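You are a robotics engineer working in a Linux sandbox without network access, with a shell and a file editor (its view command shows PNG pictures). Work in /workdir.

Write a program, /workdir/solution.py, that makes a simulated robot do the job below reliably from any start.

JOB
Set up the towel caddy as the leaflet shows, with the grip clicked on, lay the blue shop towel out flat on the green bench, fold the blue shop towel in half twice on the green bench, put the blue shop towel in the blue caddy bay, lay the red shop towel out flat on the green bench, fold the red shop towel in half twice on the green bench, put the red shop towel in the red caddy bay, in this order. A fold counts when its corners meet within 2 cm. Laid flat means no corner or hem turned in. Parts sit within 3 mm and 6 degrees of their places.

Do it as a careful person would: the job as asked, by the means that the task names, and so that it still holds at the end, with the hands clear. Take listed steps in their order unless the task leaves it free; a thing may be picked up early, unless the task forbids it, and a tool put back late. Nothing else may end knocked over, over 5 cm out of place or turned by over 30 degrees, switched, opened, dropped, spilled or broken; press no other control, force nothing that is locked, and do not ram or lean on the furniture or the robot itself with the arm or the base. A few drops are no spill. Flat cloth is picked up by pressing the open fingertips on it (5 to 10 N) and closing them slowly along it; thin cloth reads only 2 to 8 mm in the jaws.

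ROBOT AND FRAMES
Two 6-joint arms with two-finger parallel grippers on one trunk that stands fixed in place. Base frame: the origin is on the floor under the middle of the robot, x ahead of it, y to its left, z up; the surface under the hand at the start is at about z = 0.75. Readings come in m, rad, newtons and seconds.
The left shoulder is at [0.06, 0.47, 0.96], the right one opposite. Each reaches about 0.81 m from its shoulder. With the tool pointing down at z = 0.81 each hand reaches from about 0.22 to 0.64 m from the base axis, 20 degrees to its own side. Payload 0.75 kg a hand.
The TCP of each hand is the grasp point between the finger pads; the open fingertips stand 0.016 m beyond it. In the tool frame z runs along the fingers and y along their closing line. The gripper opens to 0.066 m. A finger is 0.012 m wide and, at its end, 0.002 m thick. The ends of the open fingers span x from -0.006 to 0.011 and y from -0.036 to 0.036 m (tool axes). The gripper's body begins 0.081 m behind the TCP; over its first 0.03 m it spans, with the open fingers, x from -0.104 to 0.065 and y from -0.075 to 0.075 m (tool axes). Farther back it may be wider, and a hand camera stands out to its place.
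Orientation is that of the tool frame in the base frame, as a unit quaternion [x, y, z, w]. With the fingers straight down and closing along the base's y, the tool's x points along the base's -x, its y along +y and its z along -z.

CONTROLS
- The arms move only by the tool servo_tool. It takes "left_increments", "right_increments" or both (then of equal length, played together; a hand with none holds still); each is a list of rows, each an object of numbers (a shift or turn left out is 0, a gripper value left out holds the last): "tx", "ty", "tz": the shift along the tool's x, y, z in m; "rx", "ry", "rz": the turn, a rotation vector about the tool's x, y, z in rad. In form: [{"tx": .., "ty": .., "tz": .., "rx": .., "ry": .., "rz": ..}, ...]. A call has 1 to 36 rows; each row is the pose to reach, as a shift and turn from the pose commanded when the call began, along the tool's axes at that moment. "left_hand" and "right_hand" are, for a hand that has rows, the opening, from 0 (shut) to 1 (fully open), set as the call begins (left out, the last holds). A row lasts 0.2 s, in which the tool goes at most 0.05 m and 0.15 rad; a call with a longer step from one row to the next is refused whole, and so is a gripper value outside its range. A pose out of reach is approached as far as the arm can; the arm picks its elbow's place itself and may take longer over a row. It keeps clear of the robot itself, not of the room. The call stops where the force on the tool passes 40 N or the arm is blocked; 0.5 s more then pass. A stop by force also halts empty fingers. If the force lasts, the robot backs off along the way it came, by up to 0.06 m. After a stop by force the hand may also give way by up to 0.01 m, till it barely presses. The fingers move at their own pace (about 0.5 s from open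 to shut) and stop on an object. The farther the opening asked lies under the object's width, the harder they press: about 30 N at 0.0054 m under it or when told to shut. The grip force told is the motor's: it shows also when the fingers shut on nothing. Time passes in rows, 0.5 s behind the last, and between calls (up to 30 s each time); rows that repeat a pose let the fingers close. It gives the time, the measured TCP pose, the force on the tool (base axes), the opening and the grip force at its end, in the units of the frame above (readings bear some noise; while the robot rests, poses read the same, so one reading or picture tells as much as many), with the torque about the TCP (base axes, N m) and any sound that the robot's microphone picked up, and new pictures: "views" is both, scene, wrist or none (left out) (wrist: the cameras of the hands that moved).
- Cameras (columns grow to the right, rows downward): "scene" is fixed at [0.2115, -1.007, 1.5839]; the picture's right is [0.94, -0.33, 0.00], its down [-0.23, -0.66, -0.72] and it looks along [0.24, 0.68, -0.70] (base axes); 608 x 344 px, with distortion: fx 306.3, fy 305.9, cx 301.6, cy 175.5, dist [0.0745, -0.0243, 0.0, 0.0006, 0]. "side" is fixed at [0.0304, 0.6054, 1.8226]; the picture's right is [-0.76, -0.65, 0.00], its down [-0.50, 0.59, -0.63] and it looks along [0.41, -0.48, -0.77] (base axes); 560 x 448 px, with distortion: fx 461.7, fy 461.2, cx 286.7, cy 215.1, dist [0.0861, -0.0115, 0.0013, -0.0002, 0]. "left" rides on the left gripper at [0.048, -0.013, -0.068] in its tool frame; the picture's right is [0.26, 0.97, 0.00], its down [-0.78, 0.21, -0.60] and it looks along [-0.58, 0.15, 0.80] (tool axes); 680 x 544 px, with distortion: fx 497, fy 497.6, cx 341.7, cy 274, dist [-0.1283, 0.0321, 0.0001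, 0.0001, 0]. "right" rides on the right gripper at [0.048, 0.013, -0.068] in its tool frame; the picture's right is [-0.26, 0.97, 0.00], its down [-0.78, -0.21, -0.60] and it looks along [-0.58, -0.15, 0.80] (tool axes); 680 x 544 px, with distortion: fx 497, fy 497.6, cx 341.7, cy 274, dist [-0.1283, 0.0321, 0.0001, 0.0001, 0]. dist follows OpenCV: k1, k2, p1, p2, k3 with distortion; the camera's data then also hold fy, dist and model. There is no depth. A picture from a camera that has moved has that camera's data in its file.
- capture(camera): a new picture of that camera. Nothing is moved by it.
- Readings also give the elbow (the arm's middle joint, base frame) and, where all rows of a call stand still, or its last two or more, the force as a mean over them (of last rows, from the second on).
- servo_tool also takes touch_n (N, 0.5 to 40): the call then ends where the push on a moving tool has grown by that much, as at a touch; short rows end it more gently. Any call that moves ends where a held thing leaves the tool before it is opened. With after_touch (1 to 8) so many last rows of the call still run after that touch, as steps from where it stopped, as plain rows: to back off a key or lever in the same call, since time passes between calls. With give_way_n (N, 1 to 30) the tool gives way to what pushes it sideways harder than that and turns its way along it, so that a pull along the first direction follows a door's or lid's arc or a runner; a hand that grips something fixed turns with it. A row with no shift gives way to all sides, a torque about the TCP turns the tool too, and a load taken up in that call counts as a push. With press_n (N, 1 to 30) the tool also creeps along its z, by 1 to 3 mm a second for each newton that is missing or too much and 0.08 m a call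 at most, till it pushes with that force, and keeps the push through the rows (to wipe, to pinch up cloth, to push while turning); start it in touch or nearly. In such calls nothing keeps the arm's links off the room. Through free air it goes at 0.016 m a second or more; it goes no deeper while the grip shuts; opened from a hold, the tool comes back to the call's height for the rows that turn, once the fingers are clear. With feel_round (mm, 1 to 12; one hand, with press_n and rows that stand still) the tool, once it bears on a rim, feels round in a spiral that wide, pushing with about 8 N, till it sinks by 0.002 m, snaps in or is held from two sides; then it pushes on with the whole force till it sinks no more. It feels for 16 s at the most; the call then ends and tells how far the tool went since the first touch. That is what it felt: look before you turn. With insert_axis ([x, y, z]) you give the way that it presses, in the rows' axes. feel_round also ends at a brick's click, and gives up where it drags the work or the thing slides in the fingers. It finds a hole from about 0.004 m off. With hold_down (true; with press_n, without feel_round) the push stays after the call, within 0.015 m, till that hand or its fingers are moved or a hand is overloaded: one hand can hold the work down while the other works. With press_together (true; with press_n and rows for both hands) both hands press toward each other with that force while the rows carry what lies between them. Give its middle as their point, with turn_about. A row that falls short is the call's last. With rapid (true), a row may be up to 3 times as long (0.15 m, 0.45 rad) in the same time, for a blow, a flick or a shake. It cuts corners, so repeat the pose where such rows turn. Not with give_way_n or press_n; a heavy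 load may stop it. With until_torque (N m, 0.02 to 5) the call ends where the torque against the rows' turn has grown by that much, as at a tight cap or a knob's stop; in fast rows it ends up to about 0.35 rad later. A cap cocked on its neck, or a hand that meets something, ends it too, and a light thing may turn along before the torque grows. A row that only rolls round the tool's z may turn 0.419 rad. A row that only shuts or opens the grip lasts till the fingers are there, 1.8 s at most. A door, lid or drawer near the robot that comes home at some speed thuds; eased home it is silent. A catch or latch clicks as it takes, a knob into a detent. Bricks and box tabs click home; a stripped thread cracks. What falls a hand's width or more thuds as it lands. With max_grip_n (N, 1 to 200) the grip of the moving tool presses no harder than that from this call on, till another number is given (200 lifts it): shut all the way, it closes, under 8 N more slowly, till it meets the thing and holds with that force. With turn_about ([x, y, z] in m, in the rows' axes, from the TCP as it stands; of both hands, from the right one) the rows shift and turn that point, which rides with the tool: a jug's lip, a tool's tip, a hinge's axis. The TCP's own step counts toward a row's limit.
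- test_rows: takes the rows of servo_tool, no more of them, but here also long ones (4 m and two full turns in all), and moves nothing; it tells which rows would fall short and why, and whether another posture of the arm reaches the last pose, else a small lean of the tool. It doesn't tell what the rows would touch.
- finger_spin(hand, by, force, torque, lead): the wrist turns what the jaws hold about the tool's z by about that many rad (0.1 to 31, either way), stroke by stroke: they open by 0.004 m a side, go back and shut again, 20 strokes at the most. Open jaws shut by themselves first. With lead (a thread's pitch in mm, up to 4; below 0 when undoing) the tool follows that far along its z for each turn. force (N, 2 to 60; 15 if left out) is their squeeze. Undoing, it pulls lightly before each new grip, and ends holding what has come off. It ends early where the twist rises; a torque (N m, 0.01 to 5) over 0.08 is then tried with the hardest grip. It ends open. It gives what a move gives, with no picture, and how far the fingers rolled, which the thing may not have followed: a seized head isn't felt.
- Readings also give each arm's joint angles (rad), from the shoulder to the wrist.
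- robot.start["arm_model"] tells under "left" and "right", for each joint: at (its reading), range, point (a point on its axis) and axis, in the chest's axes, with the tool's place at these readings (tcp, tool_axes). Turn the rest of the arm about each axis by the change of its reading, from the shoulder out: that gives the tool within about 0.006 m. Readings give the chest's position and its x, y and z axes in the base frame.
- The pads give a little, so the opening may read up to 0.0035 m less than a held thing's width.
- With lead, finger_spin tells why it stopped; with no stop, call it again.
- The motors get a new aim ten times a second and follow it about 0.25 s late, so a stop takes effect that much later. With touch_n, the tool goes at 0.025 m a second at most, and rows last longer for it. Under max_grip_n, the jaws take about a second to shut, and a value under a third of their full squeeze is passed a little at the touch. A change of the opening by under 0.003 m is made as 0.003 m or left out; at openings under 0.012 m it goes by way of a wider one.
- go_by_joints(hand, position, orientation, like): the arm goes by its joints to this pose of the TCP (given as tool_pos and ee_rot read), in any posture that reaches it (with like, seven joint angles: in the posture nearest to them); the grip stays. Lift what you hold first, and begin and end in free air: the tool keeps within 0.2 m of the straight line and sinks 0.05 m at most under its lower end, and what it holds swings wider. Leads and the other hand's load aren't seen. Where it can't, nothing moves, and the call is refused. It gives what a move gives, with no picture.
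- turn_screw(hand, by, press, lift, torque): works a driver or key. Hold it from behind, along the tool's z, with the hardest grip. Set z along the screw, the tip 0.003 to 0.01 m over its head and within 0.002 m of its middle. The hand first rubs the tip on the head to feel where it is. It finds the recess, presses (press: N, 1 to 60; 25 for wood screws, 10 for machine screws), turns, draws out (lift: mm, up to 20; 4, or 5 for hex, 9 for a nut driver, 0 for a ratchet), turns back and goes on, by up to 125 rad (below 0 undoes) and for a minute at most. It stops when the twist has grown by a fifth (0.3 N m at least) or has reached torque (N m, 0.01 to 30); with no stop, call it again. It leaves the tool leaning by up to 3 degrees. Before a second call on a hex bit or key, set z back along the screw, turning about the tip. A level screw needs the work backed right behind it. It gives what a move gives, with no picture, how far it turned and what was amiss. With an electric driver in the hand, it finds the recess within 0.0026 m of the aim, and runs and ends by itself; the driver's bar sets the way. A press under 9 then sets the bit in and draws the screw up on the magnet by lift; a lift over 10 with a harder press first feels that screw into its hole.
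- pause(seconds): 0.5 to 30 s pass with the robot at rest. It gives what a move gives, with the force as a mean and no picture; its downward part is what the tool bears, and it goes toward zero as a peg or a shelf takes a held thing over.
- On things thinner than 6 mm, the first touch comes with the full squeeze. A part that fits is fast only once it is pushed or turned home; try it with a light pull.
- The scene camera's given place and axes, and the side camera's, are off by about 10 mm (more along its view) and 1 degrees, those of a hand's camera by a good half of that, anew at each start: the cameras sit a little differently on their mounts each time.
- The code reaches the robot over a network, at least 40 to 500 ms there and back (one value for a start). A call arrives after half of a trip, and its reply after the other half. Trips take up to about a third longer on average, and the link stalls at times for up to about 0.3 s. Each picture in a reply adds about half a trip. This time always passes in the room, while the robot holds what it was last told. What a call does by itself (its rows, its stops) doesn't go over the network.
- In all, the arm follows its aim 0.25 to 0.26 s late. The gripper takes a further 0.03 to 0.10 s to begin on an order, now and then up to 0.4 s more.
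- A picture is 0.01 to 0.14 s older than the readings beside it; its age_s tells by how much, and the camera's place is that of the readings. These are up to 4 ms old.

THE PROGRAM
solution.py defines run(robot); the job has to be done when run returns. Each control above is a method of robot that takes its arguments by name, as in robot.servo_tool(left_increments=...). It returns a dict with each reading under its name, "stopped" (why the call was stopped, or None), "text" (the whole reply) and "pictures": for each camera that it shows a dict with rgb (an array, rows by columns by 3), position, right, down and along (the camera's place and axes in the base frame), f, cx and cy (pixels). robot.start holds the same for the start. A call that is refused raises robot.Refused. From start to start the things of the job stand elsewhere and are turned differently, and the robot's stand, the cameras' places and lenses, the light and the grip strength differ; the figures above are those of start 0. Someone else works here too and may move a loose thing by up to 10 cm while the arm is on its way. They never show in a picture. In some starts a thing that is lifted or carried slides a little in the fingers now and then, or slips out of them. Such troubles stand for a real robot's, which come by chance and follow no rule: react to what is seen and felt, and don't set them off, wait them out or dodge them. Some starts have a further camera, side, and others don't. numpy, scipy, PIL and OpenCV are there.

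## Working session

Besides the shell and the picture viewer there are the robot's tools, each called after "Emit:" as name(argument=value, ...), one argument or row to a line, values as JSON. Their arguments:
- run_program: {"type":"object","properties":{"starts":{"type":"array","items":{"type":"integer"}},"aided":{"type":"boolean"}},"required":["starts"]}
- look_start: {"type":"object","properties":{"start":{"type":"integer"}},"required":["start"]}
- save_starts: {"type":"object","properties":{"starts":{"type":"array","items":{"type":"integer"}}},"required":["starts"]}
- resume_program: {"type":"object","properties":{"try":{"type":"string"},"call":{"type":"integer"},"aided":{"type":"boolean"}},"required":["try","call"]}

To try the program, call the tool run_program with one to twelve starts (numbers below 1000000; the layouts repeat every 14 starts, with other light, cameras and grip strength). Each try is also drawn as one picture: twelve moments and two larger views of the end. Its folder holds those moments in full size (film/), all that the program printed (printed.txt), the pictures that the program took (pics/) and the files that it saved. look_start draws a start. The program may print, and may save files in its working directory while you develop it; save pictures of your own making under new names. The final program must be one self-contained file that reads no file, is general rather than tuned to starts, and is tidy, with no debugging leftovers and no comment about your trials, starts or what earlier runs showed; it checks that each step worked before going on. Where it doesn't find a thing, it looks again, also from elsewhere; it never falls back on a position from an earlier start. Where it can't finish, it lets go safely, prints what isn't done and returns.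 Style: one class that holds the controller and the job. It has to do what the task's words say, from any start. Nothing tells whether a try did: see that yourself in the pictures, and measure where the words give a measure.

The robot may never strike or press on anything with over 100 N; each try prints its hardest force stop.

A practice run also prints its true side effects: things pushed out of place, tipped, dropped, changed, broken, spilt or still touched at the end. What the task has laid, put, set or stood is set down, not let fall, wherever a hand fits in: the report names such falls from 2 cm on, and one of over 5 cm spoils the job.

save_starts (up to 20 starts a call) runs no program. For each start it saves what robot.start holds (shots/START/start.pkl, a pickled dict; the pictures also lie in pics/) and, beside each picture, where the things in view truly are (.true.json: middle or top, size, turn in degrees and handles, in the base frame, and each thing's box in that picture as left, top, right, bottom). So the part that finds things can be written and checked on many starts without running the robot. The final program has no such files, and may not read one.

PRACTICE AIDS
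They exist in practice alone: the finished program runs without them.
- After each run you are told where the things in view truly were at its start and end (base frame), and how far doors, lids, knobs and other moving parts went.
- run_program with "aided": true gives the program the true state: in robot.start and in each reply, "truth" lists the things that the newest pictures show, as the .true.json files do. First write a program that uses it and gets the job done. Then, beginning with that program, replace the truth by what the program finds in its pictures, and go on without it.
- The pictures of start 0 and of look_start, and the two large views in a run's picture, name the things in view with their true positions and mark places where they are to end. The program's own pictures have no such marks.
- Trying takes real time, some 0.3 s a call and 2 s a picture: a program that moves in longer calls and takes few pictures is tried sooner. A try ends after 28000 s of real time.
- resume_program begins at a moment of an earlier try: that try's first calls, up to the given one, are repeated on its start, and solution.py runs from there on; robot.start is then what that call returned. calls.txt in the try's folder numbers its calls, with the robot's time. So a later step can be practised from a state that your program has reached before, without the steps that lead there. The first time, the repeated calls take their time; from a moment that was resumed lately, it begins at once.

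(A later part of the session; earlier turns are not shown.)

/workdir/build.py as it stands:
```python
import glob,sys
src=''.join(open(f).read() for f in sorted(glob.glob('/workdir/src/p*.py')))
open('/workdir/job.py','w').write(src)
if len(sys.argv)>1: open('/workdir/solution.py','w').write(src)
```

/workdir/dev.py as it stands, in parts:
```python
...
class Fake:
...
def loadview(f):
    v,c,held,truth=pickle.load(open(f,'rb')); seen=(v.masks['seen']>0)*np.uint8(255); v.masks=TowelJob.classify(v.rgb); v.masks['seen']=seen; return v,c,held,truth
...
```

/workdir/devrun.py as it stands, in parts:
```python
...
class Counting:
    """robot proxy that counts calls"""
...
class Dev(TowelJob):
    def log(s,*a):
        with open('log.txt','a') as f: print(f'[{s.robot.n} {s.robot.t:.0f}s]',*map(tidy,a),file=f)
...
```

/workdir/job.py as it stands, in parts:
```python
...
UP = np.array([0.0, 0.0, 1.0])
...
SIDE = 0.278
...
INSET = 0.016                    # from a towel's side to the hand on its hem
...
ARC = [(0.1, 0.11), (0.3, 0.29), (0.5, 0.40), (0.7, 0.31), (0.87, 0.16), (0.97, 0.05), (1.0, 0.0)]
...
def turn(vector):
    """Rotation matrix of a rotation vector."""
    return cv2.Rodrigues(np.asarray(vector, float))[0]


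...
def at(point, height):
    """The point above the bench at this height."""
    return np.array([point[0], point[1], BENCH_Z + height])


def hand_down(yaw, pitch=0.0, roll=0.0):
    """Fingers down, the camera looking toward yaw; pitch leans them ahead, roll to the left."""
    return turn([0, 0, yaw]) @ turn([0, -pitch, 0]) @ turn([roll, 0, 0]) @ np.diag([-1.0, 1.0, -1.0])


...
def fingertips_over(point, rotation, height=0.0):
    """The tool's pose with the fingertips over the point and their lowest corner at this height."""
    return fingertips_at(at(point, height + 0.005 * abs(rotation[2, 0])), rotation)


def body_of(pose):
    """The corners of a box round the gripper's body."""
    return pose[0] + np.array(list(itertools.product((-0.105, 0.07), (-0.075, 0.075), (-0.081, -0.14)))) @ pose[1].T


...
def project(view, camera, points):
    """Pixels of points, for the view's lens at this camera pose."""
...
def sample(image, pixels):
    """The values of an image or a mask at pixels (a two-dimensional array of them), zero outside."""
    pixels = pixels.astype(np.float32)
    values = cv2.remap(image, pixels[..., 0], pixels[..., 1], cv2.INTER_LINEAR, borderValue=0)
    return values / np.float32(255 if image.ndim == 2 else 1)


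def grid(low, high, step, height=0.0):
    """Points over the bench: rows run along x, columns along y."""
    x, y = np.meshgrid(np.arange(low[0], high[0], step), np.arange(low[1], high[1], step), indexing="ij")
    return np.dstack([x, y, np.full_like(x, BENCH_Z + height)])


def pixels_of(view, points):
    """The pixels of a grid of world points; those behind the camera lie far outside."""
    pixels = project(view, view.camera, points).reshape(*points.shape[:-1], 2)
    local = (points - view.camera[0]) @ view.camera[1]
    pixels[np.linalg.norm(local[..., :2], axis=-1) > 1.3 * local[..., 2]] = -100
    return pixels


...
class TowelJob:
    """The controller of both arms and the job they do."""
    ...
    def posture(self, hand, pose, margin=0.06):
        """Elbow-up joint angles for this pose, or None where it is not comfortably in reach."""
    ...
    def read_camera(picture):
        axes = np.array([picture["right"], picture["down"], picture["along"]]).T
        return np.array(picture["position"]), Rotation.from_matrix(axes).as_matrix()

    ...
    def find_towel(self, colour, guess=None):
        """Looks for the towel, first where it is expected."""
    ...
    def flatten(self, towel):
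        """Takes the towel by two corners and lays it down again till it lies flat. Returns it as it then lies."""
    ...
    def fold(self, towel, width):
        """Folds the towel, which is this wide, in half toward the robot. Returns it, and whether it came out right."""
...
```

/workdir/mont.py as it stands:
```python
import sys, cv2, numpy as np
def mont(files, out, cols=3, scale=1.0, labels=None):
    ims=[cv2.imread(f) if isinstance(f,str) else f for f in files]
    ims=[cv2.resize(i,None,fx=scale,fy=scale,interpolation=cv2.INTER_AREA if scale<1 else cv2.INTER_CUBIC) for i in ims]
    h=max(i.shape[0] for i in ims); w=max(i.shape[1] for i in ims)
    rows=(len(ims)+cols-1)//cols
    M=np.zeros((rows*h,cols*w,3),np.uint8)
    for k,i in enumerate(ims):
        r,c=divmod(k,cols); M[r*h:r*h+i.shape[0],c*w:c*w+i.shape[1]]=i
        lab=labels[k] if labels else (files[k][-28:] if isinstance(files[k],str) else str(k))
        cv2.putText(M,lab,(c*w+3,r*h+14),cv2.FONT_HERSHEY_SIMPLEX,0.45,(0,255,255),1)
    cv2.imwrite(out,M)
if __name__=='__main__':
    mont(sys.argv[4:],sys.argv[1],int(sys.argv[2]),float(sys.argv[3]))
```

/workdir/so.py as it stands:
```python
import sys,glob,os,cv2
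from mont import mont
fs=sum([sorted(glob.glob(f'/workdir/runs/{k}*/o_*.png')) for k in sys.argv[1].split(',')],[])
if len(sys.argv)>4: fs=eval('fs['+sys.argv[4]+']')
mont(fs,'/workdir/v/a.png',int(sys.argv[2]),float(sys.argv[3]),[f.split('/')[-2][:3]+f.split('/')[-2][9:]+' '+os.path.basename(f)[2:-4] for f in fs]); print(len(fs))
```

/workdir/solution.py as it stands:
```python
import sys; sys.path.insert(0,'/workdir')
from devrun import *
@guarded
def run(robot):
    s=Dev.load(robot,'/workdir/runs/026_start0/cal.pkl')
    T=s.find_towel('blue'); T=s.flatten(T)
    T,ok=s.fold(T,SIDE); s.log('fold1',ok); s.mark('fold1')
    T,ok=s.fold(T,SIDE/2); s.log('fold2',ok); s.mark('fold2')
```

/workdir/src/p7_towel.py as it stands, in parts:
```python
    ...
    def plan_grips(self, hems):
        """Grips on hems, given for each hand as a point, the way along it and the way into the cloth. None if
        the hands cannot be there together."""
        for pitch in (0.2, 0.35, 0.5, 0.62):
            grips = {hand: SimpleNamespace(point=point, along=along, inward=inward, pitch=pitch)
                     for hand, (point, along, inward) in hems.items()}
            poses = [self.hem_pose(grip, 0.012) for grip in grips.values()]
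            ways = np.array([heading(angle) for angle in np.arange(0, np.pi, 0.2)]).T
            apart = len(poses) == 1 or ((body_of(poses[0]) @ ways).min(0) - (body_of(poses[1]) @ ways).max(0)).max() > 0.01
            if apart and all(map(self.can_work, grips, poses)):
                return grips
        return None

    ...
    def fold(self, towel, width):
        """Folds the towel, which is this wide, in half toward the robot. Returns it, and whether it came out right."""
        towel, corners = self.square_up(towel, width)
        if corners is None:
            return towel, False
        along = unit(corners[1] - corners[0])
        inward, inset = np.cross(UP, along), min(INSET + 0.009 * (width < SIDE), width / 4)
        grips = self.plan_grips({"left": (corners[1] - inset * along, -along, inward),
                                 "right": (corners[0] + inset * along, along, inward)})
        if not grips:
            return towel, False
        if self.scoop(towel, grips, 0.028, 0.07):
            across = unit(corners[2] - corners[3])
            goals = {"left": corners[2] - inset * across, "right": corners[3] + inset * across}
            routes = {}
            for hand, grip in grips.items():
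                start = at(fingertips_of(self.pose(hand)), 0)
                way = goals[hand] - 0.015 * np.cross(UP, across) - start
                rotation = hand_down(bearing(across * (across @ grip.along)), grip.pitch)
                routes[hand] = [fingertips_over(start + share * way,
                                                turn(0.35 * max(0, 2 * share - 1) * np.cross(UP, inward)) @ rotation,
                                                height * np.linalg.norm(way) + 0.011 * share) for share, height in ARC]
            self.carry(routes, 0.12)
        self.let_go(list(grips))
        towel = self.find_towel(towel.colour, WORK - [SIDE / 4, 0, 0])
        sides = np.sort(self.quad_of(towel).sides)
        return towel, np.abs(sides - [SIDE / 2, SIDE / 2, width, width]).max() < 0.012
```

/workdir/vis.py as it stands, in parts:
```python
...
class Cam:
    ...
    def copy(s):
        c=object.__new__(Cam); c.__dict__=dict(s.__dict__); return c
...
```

```bash
cd /workdir && cat > dry2.py <<'E'
"""kinematic dry run of the cloth code with a drawn towel"""
import sys,os,pickle,json,shutil; sys.path.insert(0,'/workdir')
src=open('/workdir/dry.py').read().split("shutil.rmtree")[0]; sys.argv=sys.argv[:1]; exec(src)
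from devrun import *
class Dry2(Dry):
    def capture(s,camera):
        o=super().capture(camera); p=o['pictures'][camera]; o['truth']=None
        v=SimpleNamespace(lens=np.array([[p['f'],0,p['cx']],[0,p['fy'],p['cy']],[0,0,1]]),dist=np.array(p['dist']))
        im=np.zeros((544,680,3),np.uint8); im[:]=(105,120,93)
        P=np.concatenate([np.linspace(a,b,20) for a,b in zip(s.poly,np.roll(s.poly,-1,0))])
        cv2.fillPoly(im,[np.clip(project(v,TowelJob.read_camera(p),P)*16,-50000,50000).astype(np.int32)],(55,90,128),cv2.LINE_AA,4); p['rgb']=im; return o
def sq(x0,x1,y0,y1): return np.array([[x1,y0,.751],[x1,y1,.751],[x0,y1,.751],[x0,y0,.751]])
class D(Dev):
    def slide_towel(s,T,p,g,a):
        o=super().slide_towel(T,p,g,a)
        if o: R.poly=(R.poly-p)@turn(a*UP).T+g
        return o
    def lay_out(s,h):
        super().lay_out(h); R.poly=sq(.28,.552,-.152,.122) if len(h)==2 else np.array([[.54,0,.751],[.3,.08,.751],[.2,-.02,.751],[.3,-.08,.751]])
    def scoop(s,*a):
        o=super().scoop(*a); lo,hi=R.poly.min(0),R.poly.max(0); R.poly=sq(lo[0],(lo[0]+hi[0])/2,lo[1],hi[1]); return o
    def mark(s,x): pass
shutil.rmtree('/tmp/dry',ignore_errors=True); os.makedirs('/tmp/dry'); os.chdir('/tmp/dry')
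for poly in ([[.38,.222],[.33,.25],[.31,.33],[.265,.32],[.27,.19],[.245,.17],[.245,.111],[.3,.111],[.35,.16]],[[.478,.359],[.437,.325],[.45,.28],[.42,.27],[.396,.22],[.5,.19],[.57,.21],[.58,.29],[.51,.32]]):
    R=Dry2(); R.poly=np.c_[poly,np.full(len(poly),.751)]; s=D(Counting(R))
    for a in s.arms.values(): a.gains=np.ones(3,np.float32)
    try:
        T=s.find_towel('blue'); T=s.flatten(T)
        T,ok=s.fold(T,SIDE); s.log('fold1',ok)
        T,ok=s.fold(T,SIDE/2); s.log('fold2',ok)
        if hasattr(s,'stow'): s.caddy=(at((.417,-.388),0),turn([0,0,.07])); s.log(s.stow(T))
    except Exception: s.log(traceback.format_exc())
print(open('log.txt').read())
E
time python3 dry2.py | cut -c1-220
```

```text
[16 20s] SEEN blue area 0.221 sides [209, 57, 216, 45] blur [0.1, 0.0, 0.1, 0.3] doubt [0.0, 0.2, 0.2, 0.5, 1.6] TRUE [[[320, 310, 1], [263, 245, 1], [245, 111, 1], [380, 222, 1]], 0.24]
[16 20s] pairs [[0.833, [0.245, 0.112], [0.309, 0.329]], [1.0, [0.379, 0.221], [0.245, 0.112]], [1.3, [0.245, 0.112], [0.265, 0.318]]]
[19 23s] unmoved 5692 0.0 238 0.0
[24 29s] slide left 13 -163.6 0.0 0.0
[26 37s] MISS None {'left': [2.0, -7.0, 36.0]}
[34 47s] SEEN blue area 0.221 sides [57, 216, 46, 209] blur [0.1, 0.1, 0.1, 0.1] doubt [0.1, 0.2, 0.2, 0.5, 1.6] TRUE [[[320, 310, 1], [263, 245, 1], [245, 111, 1], [380, 222, 1]], 0.24]
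[34 47s] pairs [[0.621, [0.42, 0.0979], [0.42, -0.129]], [1.1, [0.42, 0.0979], [0.459, -0.108]], [1.2, [0.323, -0.0461], [0.42, 0.0979]]]
[37 52s] MISS None {'left': [4.0, -5.0, 7.0], 'right': [4.0, 5.0, 7.0]}
[38 52s] unmoved 2486 0.0 3022 0.0
[39 52s] unmoved 2234 0.0 3174 0.0
[41 56s] MISS None {'left': [-6.0, 4.0, -12.0], 'right': [-7.0, -5.0, -12.0]}
[42 57s] pinched [[[-6.1, 4.5, -12.3], 0.002], [[-6.7, -4.9, -12.2], 0.002]]
[43 60s] MISS None {'left': [-2.0, 3.0, 14.0], 'right': [-2.0, -3.0, 12.0]}
[43 60s] hanging [0.002, 0.002]
[45 66s] MISS None {'left': [5.0, -1.0, 9.0], 'right': [5.0, 1.0, 9.0]}
[47 69s] MISS None {'left': [4.0, -4.0, 37.0], 'right': [5.0, 4.0, 35.0]}
[56 80s] SEEN blue area 0.971 sides [271, 273, 271, 273] blur [0.0, 0.0, 0.0, 0.0] doubt [0.0, 0.0, 0.0, 0.1, 4.5] TRUE [[[320, 310, 1], [263, 245, 1], [245, 111, 1], [380, 222, 1]], 0.24]
[59 86s] MISS None {'left': [2.0, -3.0, 10.0], 'right': [2.0, 3.0, 9.0]}
[60 86s] unmoved 2568 0.0 2908 0.0
[61 86s] unmoved 2567 0.0 2906 0.0
[63 89s] MISS None {'left': [-3.0, 1.0, -8.0], 'right': [-4.0, -1.0, -8.0]}
[64 90s] MISS None {'left': [4.0, -4.0, 20.0], 'right': [4.0, 3.0, 19.0]}
[65 91s] MISS None {'left': [-3.0, 1.0, -8.0], 'right': [-4.0, -1.0, -8.0]}
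[66 92s] MISS None {'left': [4.0, -4.0, 19.0], 'right': [4.0, 3.0, 18.0]}
[67 93s] MISS None {'left': [-4.0, 1.0, -8.0], 'right': [-4.0, -1.0, -8.0]}
[68 94s] scooped [[[-3.5, 1.1, -7.8], 0.002], [[-3.6, -1.0, -7.6], 0.002]]
[71 101s] MISS None {'left': [4.0, -6.0, 21.0], 'right': [5.0, 6.0, 19.0]}
[80 112s] SEEN blue area 0.485 sides [274, 135, 273, 135] blur [0.1, 0.0, 0.2, 0.0] doubt [0.0, 0.1, 0.1, 0.1, 3.4] TRUE [[[320, 310, 1], [263, 245, 1], [245, 111, 1], [380, 222, 1]], 0.24]
[80 112s] fold1 True
[84 117s] unmoved 6349 0.0 0 0
[87 121s] slide right 13 89.8 0.012 0.0143
[89 126s] MISS None {'right': [4.0, 4.0, 35.0]}
[96 134s] SEEN blue area 0.486 sides [134, 274, 134, 274] blur [0.1, 0.0, 0.0, 0.0] doubt [0.1, 0.1, 0.1, 0.1, 3.4] TRUE [[[320, 310, 1], [263, 245, 1], [245, 111, 1], [380, 222, 1]], 0.24]
[99 140s] MISS None {'left': [1.0, -3.0, 11.0], 'right': [3.0, 3.0, 10.0]}
[100 140s] unmoved 2965 0.0 2460 0.0
[101 140s] unmoved 2999 0.0 2438 0.0
[102 141s] MISS None {'left': [3.0, 0.0, 6.0], 'right': [3.0, -0.0, 5.0]}
[104 144s] MISS None {'left': [3.0, -2.0, 19.0], 'right': [3.0, 2.0, 18.0]}
[105 145s] MISS None {'left': [-4.0, 2.0, -10.0], 'right': [-4.0, -2.0, -10.0]}
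[106 146s] MISS None {'left': [3.0, -2.0, 19.0], 'right': [3.0, 2.0, 18.0]}
[107 147s] MISS None {'left': [-4.0, 2.0, -10.0], 'right': [-4.0, -2.0, -10.0]}
[108 148s] scooped [[[-3.9, 2.3, -10.0], 0.002], [[-4.0, -2.2, -9.7], 0.002]]
[108 148s] Traceback (most recent call last):
  File "/workdir/dry2.py", line 30, in <module>
    T,ok=s.fold(T,SIDE/2); s.log('fold2',ok)
         ~~~~~~^^^^^^^^^^
  File "/workdir/job.py", line 1350, in fold
    self.carry(routes, 0.12)
    ~~~~~~~~~~^^^^^^^^^^^^^^
  File "/workdir/job.py", line 1230, in carry
    if self.move(routes, speed):
       ~~~~~~~~~^^^^^^^^^^^^^^^
  File "/workdir/job.py", line 428, in move
    return self.follow(paths, **options)
           ~~~~~~~~~~~^^^^^^^^^^^^^^^^^^
  File "/workdir/devrun.py", line 36, in follow
    o=super().follow(paths,*a,**k)
  File "/workdir/job.py", line 406, in follow
    commands[hand], arm.way = self.commands(hand, path, np.broadcast_to(push, (len(path), 3)))
                              ~~~~~~~~~~~~~^^^^^^^^^^^^^^^^^^^^^^^^^^^^^^^^^^^^^^^^^^^^^^^^^^^
  File "/workdir/job.py", line 336, in commands
    raise JobError(f"the {hand} hand cannot reach {np.round(pose[0], 2)}")
job.JobError: the left hand cannot reach [0.3  0.03 0.79]

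[16 20s] SEEN blue area 0.243 sides [159, 172, 81, 123] blur [0.1, 0.1, 0.1, 0.1] doubt [0.1, 0.4, 0.7, 1.0, 1.0] TRUE [[[320, 310, 1], [263, 245, 1], [245, 111, 1], [380, 222, 1]], 0.24]
[16 20s] pairs [[1.5, [0.397, 0.222], [0.479, 0.358]], [1.8, [0.479, 0.358], [0.569, 0.21]], [1.8, [0.579, 0.29], [0.397, 0.222]]]
[19 23s] unmoved 6349 0.0 0 0
[22 27s] slide left 13 -149.0 0.012 0.0135
[24 34s] MISS None {'left': [1.0, -6.0, 35.0]}
[32 44s] SEEN blue area 0.244 sides [172, 81, 124, 159] blur [0.1, 0.1, 0.1, 0.1] doubt [0.1, 0.4, 0.7, 0.9, 0.9] TRUE [[[320, 310, 1], [263, 245, 1], [245, 111, 1], [380, 222, 1]], 0.24]
[32 44s] pairs [[1.2, [0.42, 0.0651], [0.42, -0.0946]], [1.8, [0.42, -0.0946], [0.266, -0.0134]], [1.9, [0.297, -0.0878], [0.42, 0.0651]]]
[35 50s] MISS None {'left': [4.0, -5.0, 8.0], 'right': [4.0, 4.0, 7.0]}
[36 50s] unmoved 2324 0.0 3124 0.0
[37 50s] unmoved 2463 0.0 3027 0.0
[39 53s] MISS None {'left': [-2.0, 1.0, -9.0], 'right': [-2.0, -1.0, -9.0]}
[40 54s] pinched [[[-2.0, 0.927, -9.1], 0.002], [[-1.8, -0.632, -8.6], 0.002]]
[41 57s] MISS None {'left': [-2.0, 3.0, 14.0], 'right': [-2.0, -3.0, 12.0]}
[41 57s] hanging [0.002, 0.002]
[43 63s] MISS None {'left': [5.0, -1.0, 9.0], 'right': [5.0, 1.0, 9.0]}
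[45 66s] MISS None {'left': [4.0, -4.0, 37.0], 'right': [5.0, 4.0, 35.0]}
[54 77s] SEEN blue area 0.971 sides [271, 273, 271, 273] blur [0.0, 0.0, 0.0, 0.0] doubt [0.0, 0.0, 0.0, 0.1, 4.5] TRUE [[[320, 310, 1], [263, 245, 1], [245, 111, 1], [380, 222, 1]], 0.24]
[57 83s] MISS None {'left': [2.0, -3.0, 10.0], 'right': [2.0, 3.0, 9.0]}
[58 83s] unmoved 2568 0.0 2908 0.0
[59 83s] unmoved 2567 0.0 2906 0.0
[61 86s] MISS None {'left': [-3.0, 1.0, -8.0], 'right': [-4.0, -1.0, -8.0]}
[62 87s] MISS None {'left': [4.0, -4.0, 20.0], 'right': [4.0, 3.0, 19.0]}
[63 88s] MISS None {'left': [-3.0, 1.0, -8.0], 'right': [-4.0, -1.0, -8.0]}
[64 89s] MISS None {'left': [4.0, -4.0, 19.0], 'right': [4.0, 3.0, 18.0]}
[65 90s] MISS None {'left': [-4.0, 1.0, -8.0], 'right': [-4.0, -1.0, -8.0]}
[66 91s] scooped [[[-3.5, 1.1, -7.8], 0.002], [[-3.6, -1.0, -7.6], 0.002]]
[69 98s] MISS None {'left': [4.0, -6.0, 21.0], 'right': [5.0, 6.0, 19.0]}
[78 109s] SEEN blue area 0.485 sides [274, 135, 273, 135] blur [0.1, 0.0, 0.2, 0.0] doubt [0.0, 0.1, 0.1, 0.1, 3.4] TRUE [[[320, 310, 1], [263, 245, 1], [245, 111, 1], [380, 222, 1]], 0.24]
[78 109s] fold1 True
[82 114s] unmoved 6349 0.0 0 0
[85 118s] slide right 13 89.8 0.012 0.0143
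[87 123s] MISS None {'right': [4.0, 4.0, 35.0]}
[94 131s] SEEN blue area 0.486 sides [134, 274, 134, 274] blur [0.1, 0.0, 0.0, 0.0] doubt [0.1, 0.1, 0.1, 0.1, 3.4] TRUE [[[320, 310, 1], [263, 245, 1], [245, 111, 1], [380, 222, 1]], 0.24]
[97 137s] MISS None {'left': [1.0, -3.0, 11.0], 'right': [3.0, 3.0, 10.0]}
[98 137s] unmoved 2965 0.0 2460 0.0
[99 137s] unmoved 2999 0.0 2438 0.0
[100 138s] MISS None {'left': [3.0, 0.0, 6.0], 'right': [3.0, -0.0, 5.0]}
[102 141s] MISS None {'left': [3.0, -2.0, 19.0], 'right': [3.0, 2.0, 18.0]}
[103 142s] MISS None {'left': [-4.0, 2.0, -10.0], 'right': [-4.0, -2.0, -10.0]}
[104 143s] MISS None {'left': [3.0, -2.0, 19.0], 'right': [3.0, 2.0, 18.0]}
[105 144s] MISS None {'left': [-4.0, 2.0, -10.0], 'right': [-4.0, -2.0, -10.0]}
[106 145s] scooped [[[-3.9, 2.3, -10.0], 0.002], [[-4.0, -2.2, -9.7], 0.002]]
[106 145s] Traceback (most recent call last):
  File "/workdir/dry2.py", line 30, in <module>
    T,ok=s.fold(T,SIDE/2); s.log('fold2',ok)
         ~~~~~~^^^^^^^^^^
  File "/workdir/job.py", line 1350, in fold
    self.carry(routes, 0.12)
    ~~~~~~~~~~^^^^^^^^^^^^^^
  File "/workdir/job.py", line 1230, in carry
    if self.move(routes, speed):
       ~~~~~~~~~^^^^^^^^^^^^^^^
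  File "/workdir/job.py", line 428, in move
    return self.follow(paths, **options)
           ~~~~~~~~~~~^^^^^^^^^^^^^^^^^^
  File "/workdir/devrun.py", line 36, in follow
    o=super().follow(paths,*a,**k)
  File "/workdir/job.py", line 406, in follow
    commands[hand], arm.way = self.commands(hand, path, np.broadcast_to(push, (len(path), 3)))
                              ~~~~~~~~~~~~~^^^^^^^^^^^^^^^^^^^^^^^^^^^^^^^^^^^^^^^^^^^^^^^^^^^
  File "/workdir/job.py", line 336, in commands
    raise JobError(f"the {hand} hand cannot reach {np.round(pose[0], 2)}")
job.JobError: the left hand cannot reach [0.3  0.03 0.79]


real	0m8.399s
user	0m12.318s
sys	0m0.563s
```

```bash
cd /workdir && cat runs/029_start0/solution.py; cat > t15.py <<'E'
from dev import *
s=TowelJob(Fake(0)); print(np.degrees(s.arms['left'].low),np.degrees(s.arms['left'].high))
for pitch in (.35,.5,.62):
  for lean in (0,.35):
    for h,sd in (('left',1),('right',-1)):
        P=fingertips_over((.29,-.015+sd*.044),turn(lean*np.cross(UP,[-1,0,0]))@hand_down(-sd*np.pi/2,pitch),.011)
        q=s.posture(h,P,-.5); print(pitch,lean,h,q is not None and np.degrees(q),body_of(P).min(0)*1000)
E
python3 t15.py
```

```text
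import sys; sys.path.insert(0,'/workdir')
from devrun import *
@guarded
def run(robot):
    s=Dev.load(robot,'/workdir/runs/015_start0/fold1.pkl'); h='right'
    slide(s,h,[.325,0],0,[.405,-.0],87,n=16); C=cs(s); s.park(h)
    xf=C[1:3,0].max(); yc=C[1:3,1].mean()+.064; xn=C[[0,3],0].mean(); yn=C[[0,3],1].mean()+.064
    G={h:(np.array([xf,yc+sd*.044,0]),hand_down(-sd*np.pi/2,r(35))) for h,sd in (('left',1),('right',-1))}
    P=scoop2(s,G,-X); s.look('left'); s.look('right')
    A={h:arc2(P[h],np.array([xn+.026,tip_of(P[h])[1]+yn-yc,0]),end=.012) for h in G}
    s.move({h:A[h][:3] for h in G},speed=.12); s.log([s.width(h) for h in G]); s.look('left'); s.look('right'); tw(s)
    s.move({h:A[h][3:] for h in G},speed=.12); s.look('left'); s.look('right'); tw(s)
    s.hold(HANDS,2,grip={h:.5 for h in G}); tw(s); s.move({h:s.pose(h)[0]+[0,.04*(1 if h=='left' else -1),.1] for h in G}); s.hold(HANDS,1,grip={h:1 for h in G}); s.park('left')
    snap(s,'right',[.34,0.0],half=.15,d=.3); s.save('fold2'); s.park('right')
[-175. -104.    2. -175. -105. -175.] [175.  70. 178. 175. 126. 175.]
0.35 0 left [ 58.2  34.5  99.1  20.6  30.8 -48.2] [215.  -40.2 830.7]
0.35 0 right [ 56.   31.3 105.7  23.8  28.3 -53.6] [ 215.  -174.4  830.7]
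0.35 0.35 left [ 66.6  32.1 107.6 -34.4  16.5   4.2] [156.7 -40.2 800.8]
0.35 0.35 right False [ 156.7 -174.4  800.8]
0.5 0 left [ 56.   32.9 105.7  43.5  22.9 -71.8] [215.  -20.3 816.4]
0.5 0 right [ 53.6  30.  111.8  49.8  21.9 -80.7] [ 215.  -191.6  816.4]
0.5 0.35 left False [154.9 -20.3 787.3]
0.5 0.35 right False [ 154.9 -191.6  787.3]
0.62 0 left [  54.2   32.6  110.2   71.    21.  -100.2] [215.   -3.6 804. ]
0.62 0 right [  51.5   30.   115.9   77.5   21.7 -109.6] [ 215.  -203.1  804. ]
0.62 0.35 left False [154.5  -3.6 775.7]
0.62 0.35 right False [ 154.5 -203.1  775.7]
```

```bash
cd /workdir && python3 - <<'E'
s=open('src/p7_towel.py').read()
s=s.replace('''                routes[hand] = [fingertips_over(start + share * way,
                                                turn(0.35 * max(0, 2 * share - 1) * np.cross(UP, inward)) @ rotation,
                                                height * np.linalg.norm(way) + 0.011 * share) for share, height in ARC]
''','''                routes[hand] = [fingertips_over(start + share * way, rotation, height * np.linalg.norm(way) + 0.011 * share)
                                for share, height in ARC]
''')
s=s.replace("for pitch in (0.2, 0.35, 0.5, 0.62):","for pitch in np.arange(0.2, 0.65, 0.05):")
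s=s.replace("min(INSET + 0.009 * (width < SIDE), width / 4)","INSET")
open('src/p7_towel.py','w').write(s)
s=open('dry2.py').read()
s=s.replace("print(open('log.txt').read())","print(''.join(l for l in open('log.txt') if 'MISS' not in l and 'unmoved' not in l and '~^' not in l))")
open('dry2.py','w').write(s)
E
python3 build.py; python3 dry2.py | cut -c1-120 | grep -v SEEN
```

```text
[16 20s] pairs [[0.833, [0.245, 0.112], [0.309, 0.329]], [1.0, [0.379, 0.221], [0.245, 0.112]], [1.3, [0.245, 0.112], [0
[24 29s] slide left 13 -163.6 0.0 0.0
[34 47s] pairs [[0.621, [0.42, 0.0979], [0.42, -0.129]], [1.1, [0.42, 0.0979], [0.459, -0.108]], [1.2, [0.323, -0.0461],
[42 57s] pinched [[[-6.0, 4.4, -12.1], 0.002], [[-6.5, -4.7, -12.0], 0.002]]
[43 60s] hanging [0.002, 0.002]
[68 94s] scooped [[[-3.5, 1.1, -7.8], 0.002], [[-3.6, -1.0, -7.6], 0.002]]
[80 112s] fold1 True
[87 121s] slide right 13 89.9 0.012 0.0143
[108 148s] scooped [[[-3.8, 2.2, -9.6], 0.002], [[-3.9, -2.1, -9.3], 0.002]]
[120 166s] fold2 True
[16 20s] pairs [[1.5, [0.397, 0.222], [0.479, 0.358]], [1.8, [0.479, 0.358], [0.569, 0.21]], [1.8, [0.579, 0.29], [0.397
[22 27s] slide left 13 -149.0 0.012 0.0135
[32 44s] pairs [[1.2, [0.42, 0.0651], [0.42, -0.0946]], [1.8, [0.42, -0.0946], [0.266, -0.0134]], [1.9, [0.297, -0.0878]
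[40 54s] pinched [[[-2.0, 0.927, -9.1], 0.002], [[-1.8, -0.632, -8.6], 0.002]]
[41 57s] hanging [0.002, 0.002]
[66 91s] scooped [[[-3.5, 1.1, -7.8], 0.002], [[-3.6, -1.0, -7.6], 0.002]]
[78 109s] fold1 True
[85 118s] slide right 13 89.9 0.012 0.0143
[106 145s] scooped [[[-3.8, 2.2, -9.6], 0.002], [[-3.9, -2.1, -9.3], 0.002]]
[118 163s] fold2 True
```

Emit:
resume_program(
  try="026_start0",
  call=33,
  aided=true,
)

```text
start 0: the program ran to its end; ended at 431 s after 174 calls; force stops 0; side effects: blue towel is still touched; picture: runs/033_start0/film.png
truly, at the start (base frame, m): towel caddy middle [0.417, -0.388, 0.772], turned -86.0 degrees; caddy divider middle [0.607, -0.374, 0.792], turned -86.0 degrees; blue name clip middle [0.28, -0.398, 0.776], turned -86.0 degrees; red name clip middle [0.375, -0.391, 0.776], turned -86.0 degrees; divider grip middle [0.467, -0.384, 0.769], turned -86.0 degrees; blue shop towel middle [0.297, 0.231, 0.768], its own corners [[0.32, 0.31, 0.751], [0.263, 0.245, 0.751], [0.245, 0.111, 0.751], [0.38, 0.222, 0.751]], 24% lying open; green bench top [0.52, -0.05, 0.75], turned -90.0 degrees; blue caddy bay top [0.318, -0.395, 0.756], turned -86.0 degrees; red shop towel middle [0.499, 0.257, 0.767], its own corners [[0.396, 0.22, 0.752], [0.456, 0.223, 0.751], [0.594, 0.3, 0.751], [0.478, 0.359, 0.751]], 28% lying open; red caddy bay top [0.511, -0.381, 0.756], turned -86.0 degrees
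truly, at the end (base frame, m): towel caddy middle [0.417, -0.388, 0.772], turned -86.0 degrees; caddy divider middle [0.607, -0.374, 0.792], turned -86.0 degrees; blue name clip middle [0.28, -0.398, 0.776], turned -86.0 degrees; red name clip middle [0.375, -0.391, 0.776], turned -86.0 degrees; divider grip middle [0.467, -0.384, 0.769], turned -86.0 degrees; blue shop towel middle [0.404, -0.028, 0.754], its own corners [[0.25, 0.078, 0.762], [0.337, -0.177, 0.754], [0.484, -0.139, 0.751], [0.519, 0.099, 0.751]], 77% lying open; green bench top [0.52, -0.05, 0.75], turned -90.0 degrees; blue caddy bay top [0.318, -0.395, 0.756], turned -86.0 degrees; red shop towel middle [0.499, 0.257, 0.767], its own corners [[0.396, 0.22, 0.752], [0.456, 0.223, 0.751], [0.594, 0.3, 0.751], [0.478, 0.359, 0.751]], 28% lying open; red caddy bay top [0.511, -0.381, 0.756], turned -86.0 degrees; towel caddy leaflet middle [0.759, -0.38, 0.883], turned -90.0 degrees
FAILED see log
```

```bash
cd /workdir && cut -c1-250 runs/033_start0/log.txt | grep -v "~^\|saved"; python3 so.py 033 5 0.9
```

```text
[48 144s] SEEN blue area 0.21 sides [211, 64, 229, 48] blur [6.2, 3.5, 6.0, 6.2] doubt [0.3, 1.1, 2.4, 3.0, 3.2] TRUE [[[320, 310, 1], [263, 245, 1], [245, 111, 1], [380, 222, 1]], 0.24]
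[48 144s] pairs [[3.4, [0.375, 0.222], [0.246, 0.113]], [5.5, [0.246, 0.113], [0.256, 0.322]], [6.7, [0.256, 0.322], [0.375, 0.222]]]
[51 148s] unmoved 5243 0.0 27 0.0
[56 155s] slide left 13 49.8 0.0 0.00173
[66 176s] SEEN blue area 0.243 sides [10, 238, 62, 240] blur [8.4, 6.4, 1.6, 4.2] doubt [0.3, 1.2, 2.8, 2.8, 3.4] TRUE [[[306, 94, 1], [332, 0, 1], [422, -101, 1], [443, 74, 1]], 0.28]
[66 176s] pairs [[3.2, [0.439, 0.0713], [0.422, -0.0983]]]
[70 183s] unmoved 5776 0.0 0 0
[72 186s] MISS None {'right': [-3.0, -3.0, -8.0]}
[73 188s] MISS None {'right': [-0.0, -1.0, -5.0]}
[75 190s] slide right 13 5.6 0.0 0.00317
[84 206s] SEEN blue area 0.251 sides [50, 209, 62, 233] blur [9.3, 5.2, 1.6, 4.8] doubt [0.5, 1.0, 2.6, 3.4, 3.5] TRUE [[[293, 81, 1], [321, -13, 1], [424, -101, 1], [430, 75, 1]], 0.28]
[84 206s] pairs [[3.2, [0.427, 0.0732], [0.423, -0.0983]], [5.3, [0.427, 0.0732], [0.379, -0.0588]]]
[88 213s] unmoved 2708 0.0 2682 0.0
[89 213s] unmoved 2462 0.0 3097 0.0
[92 220s] pinched [[[0.273, -0.926, -0.209], 0.0022], [[0.551, 2.4, 1.5], 0.0022]]
[93 223s] hanging [0.0021, 0.0022]
[106 248s] SEEN blue area 0.927 sides [266, 254, 270, 265] blur [1.8, 1.2, 0.6, 0.8] doubt [0.5, 1.3, 1.7, 2.4, 3.1] TRUE [[[294, 137, 2], [299, -130, 12], [555, -151, 3], [562, 124, 2]], 0.97]
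[106 248s] pairs [[2.3, [0.294, 0.135], [0.56, 0.121]], [3.3, [0.56, 0.121], [0.554, -0.146]], [3.9, [0.302, -0.131], [0.294, 0.135]]]
[110 256s] unmoved 6349 0.0 0 0
[112 259s] MISS None {'right': [-1.0, -2.0, -6.0]}
[113 260s] MISS None {'right': [-1.0, -2.0, -5.0]}
[115 262s] slide right 13 -87.1 0.0 -0.000634
[124 280s] SEEN blue area 0.7 sides [263, 217, 166, 263] blur [1.2, 1.6, 0.8, 1.5] doubt [0.4, 0.5, 1.1, 2.1, 2.6] TRUE [[[421, 151, 2], [233, -40, 9], [401, -184, 1], [539, -91, 2]], 0.73]
[124 280s] pairs [[2.2, [0.419, 0.147], [0.535, -0.0915]], [2.6, [0.535, -0.0915], [0.4, -0.182]], [3.3, [0.234, -0.0427], [0.419, 0.147]]]
[128 287s] unmoved 2622 0.0 2907 0.0
[129 287s] unmoved 2729 0.0 2695 0.0
[132 293s] pinched [[[0.538, -0.942, -0.854], 0.0026], [[0.16, 0.064, 1.2], 0.0022]]
[133 297s] hanging [0.0025, 0.0021]
[146 322s] SEEN blue area 0.879 sides [246, 263, 261, 252] blur [3.0, 1.1, 0.7, 0.7] doubt [0.8, 1.8, 2.1, 3.2, 3.3] TRUE [[[557, 115, 22], [311, 107, 9], [303, -158, 1], [565, -141, 2]], 0.92]
[146 322s] pairs [[3.2, [0.564, -0.135], [0.305, -0.157]], [3.7, [0.305, -0.157], [0.311, 0.106]]]
[150 329s] unmoved 6349 0.0 0 0
[152 333s] MISS None {'right': [-2.0, -3.0, -9.0]}
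[154 335s] MISS None {'right': [-1.0, -2.0, -6.0]}
[155 336s] slide right 13 85.2 0.0 -0.000822
[164 354s] SEEN blue area 0.804 sides [270, 210, 241, 268] blur [1.1, 1.1, 1.4, 1.1] doubt [0.7, 1.0, 1.6, 1.9, 3.2] TRUE [[[331, 173, 13], [215, -66, 8], [395, -179, 1], [543, 17, 2]], 0.84]
[164 354s] pairs [[3.1, [0.538, 0.0177], [0.395, -0.176]], [3.2, [0.32, 0.172], [0.538, 0.0177]], [3.6, [0.395, -0.176], [0.216, -0.0668]]]
[168 361s] unmoved 6349 0.0 0 0
[172 367s] MISS None {'right': [-1.0, -2.0, -6.0]}
[173 369s] slide right 13 36.6 0.0 -0.000515
[182 386s] SEEN blue area 0.733 sides [263, 146, 247, 262] blur [1.3, 1.8, 0.6, 1.3] doubt [0.4, 1.2, 1.6, 2.5, 3.1] TRUE [[[290, 140, 12], [266, -124, 6], [406, -163, 1], [539, 52, 2]], 0.76]
[182 386s] pairs [[2.4, [0.535, 0.0528], [0.406, -0.16]], [3.2, [0.406, -0.16], [0.267, -0.124]], [4.5, [0.267, -0.124], [0.288, 0.138]]]
[186 394s] unmoved 6349 0.0 0 0
[191 401s] slide right 13 31.2 0.0 -0.000525
[200 418s] SEEN blue area 0.734 sides [264, 264, 144, 248] blur [1.4, 1.1, 1.4, 0.6] doubt [0.3, 0.8, 1.4, 2.8, 3.0] TRUE [[[251, 78, 12], [338, -174, 6], [478, -151, 1], [515, 100, 1]], 0.76]
[200 418s] pairs [[2.1, [0.511, 0.0991], [0.477, -0.149]], [2.5, [0.477, -0.149], [0.338, -0.173]]]
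[204 425s] unmoved 2852 0.0 2601 0.0
[207 430s] pinched [[[0.215, 0.374, 1.6], 0.0027]]
Traceback (most recent call last):
  File "/workdir/devrun.py", line 59, in run
    try: f(robot)
  File "solution.py", line 6, in run
    T=s.find_towel('blue'); T=s.flatten(T)
  File "/workdir/job.py", line 1304, in flatten
    self.lay_out(list(grips))
  File "/workdir/job.py", line 1267, in lay_out
    self.carry({hand: [raised(self.arms[hand].goal, 0.06)] + lift[hand] for hand in hands}, 0.2)
  File "/workdir/job.py", line 1230, in carry
    if self.move(routes, speed):
  File "/workdir/job.py", line 428, in move
    return self.follow(paths, **options)
  File "/workdir/devrun.py", line 36, in follow
    o=super().follow(paths,*a,**k)
  File "/workdir/job.py", line 406, in follow
    commands[hand], arm.way = self.commands(hand, path, np.broadcast_to(push, (len(path), 3)))
  File "/workdir/job.py", line 336, in commands
    raise JobError(f"the {hand} hand cannot reach {np.round(pose[0], 2)}")
job.JobError: the right hand cannot reach [ 0.28 -0.01  1.16]
9
```

View /workdir/v/a.png

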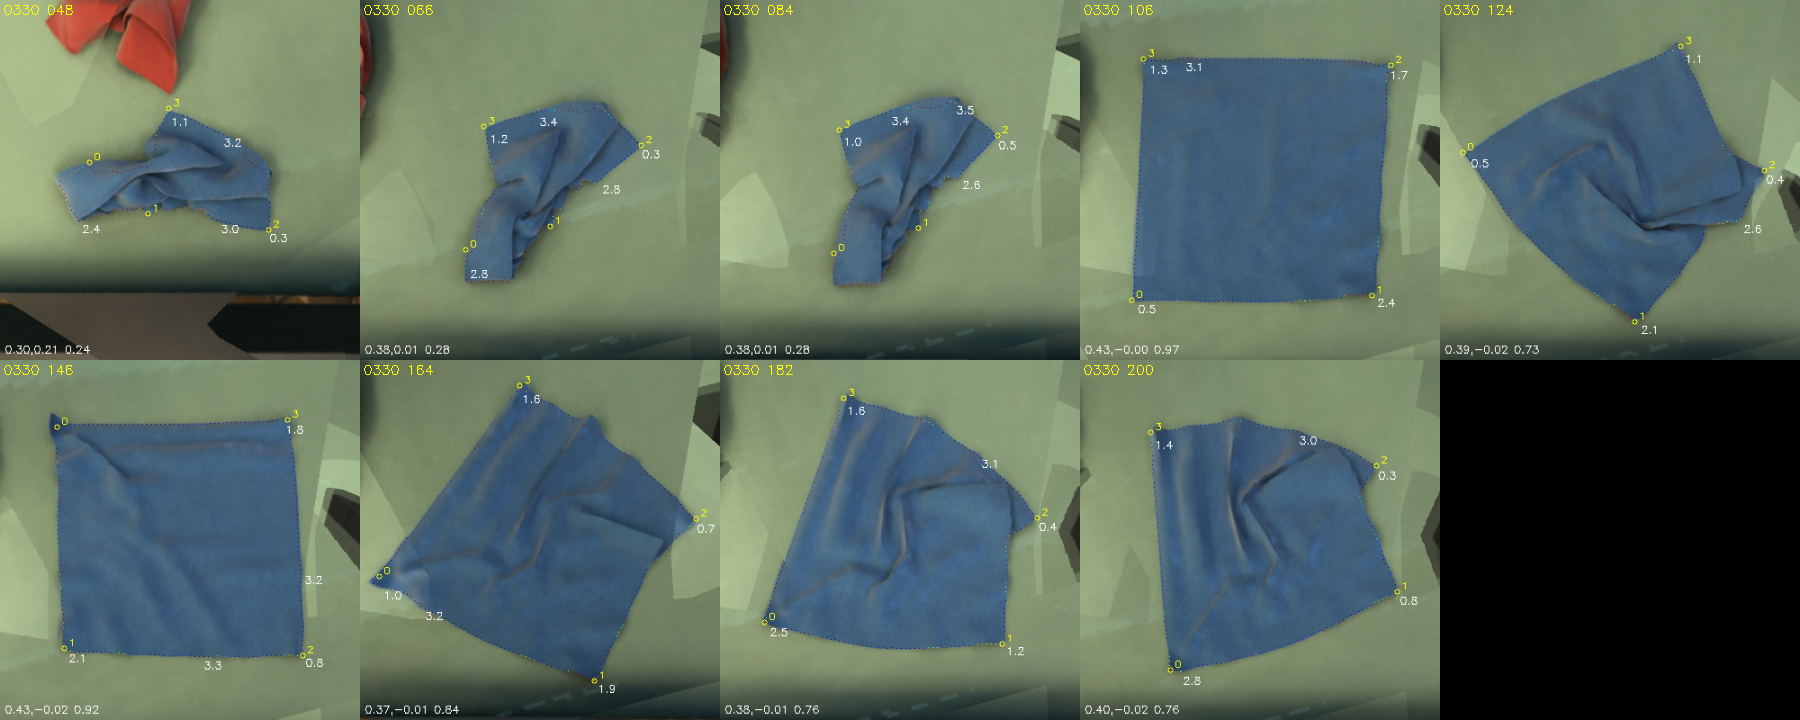

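```bash
cd /workdir
ls runs/033_start0/views | tr '\n' ' '; python3 - <<'E'
from dev import *
ims=[]
for pts,F in (([[.299,-.13],[.555,-.151],[.562,.124],[.294,.137]],['100','104','106']),):
  F=[f for f in sorted(glob.glob('runs/033_start0/views/*.pkl')) if 98<int(f[-7:-4])<=106]
  for f in F:
    v=loadview(f)[0]
    for p in pts:
        p=np.array(p); G=grid(p-.04,p+.04,.00025,.001); im=np.clip(sample(v.rgb,pixels_of(v,G))*1.4,0,255).astype(np.uint8)[::-1,::-1,::-1].copy(); cv2.circle(im,(160,160),3,(0,255,255)); ims.append(im)
mont(ims,'v/a.png',4,1)
E
```

```text
035.pkl 038.pkl 040.pkl 043.pkl 046.pkl 048.pkl 051.pkl 061.pkl 064.pkl 066.pkl 070.pkl 079.pkl 082.pkl 084.pkl 088.pkl 089.pkl 101.pkl 104.pkl 106.pkl 110.pkl 119.pkl 122.pkl 124.pkl 128.pkl 129.pkl 141.pkl 144.pkl 146.pkl 150.pkl 159.pkl 162.pkl 164.pkl 168.pkl 177.pkl 180.pkl 182.pkl 186.pkl 195.pkl 198.pkl 200.pkl 204.pkl 
```

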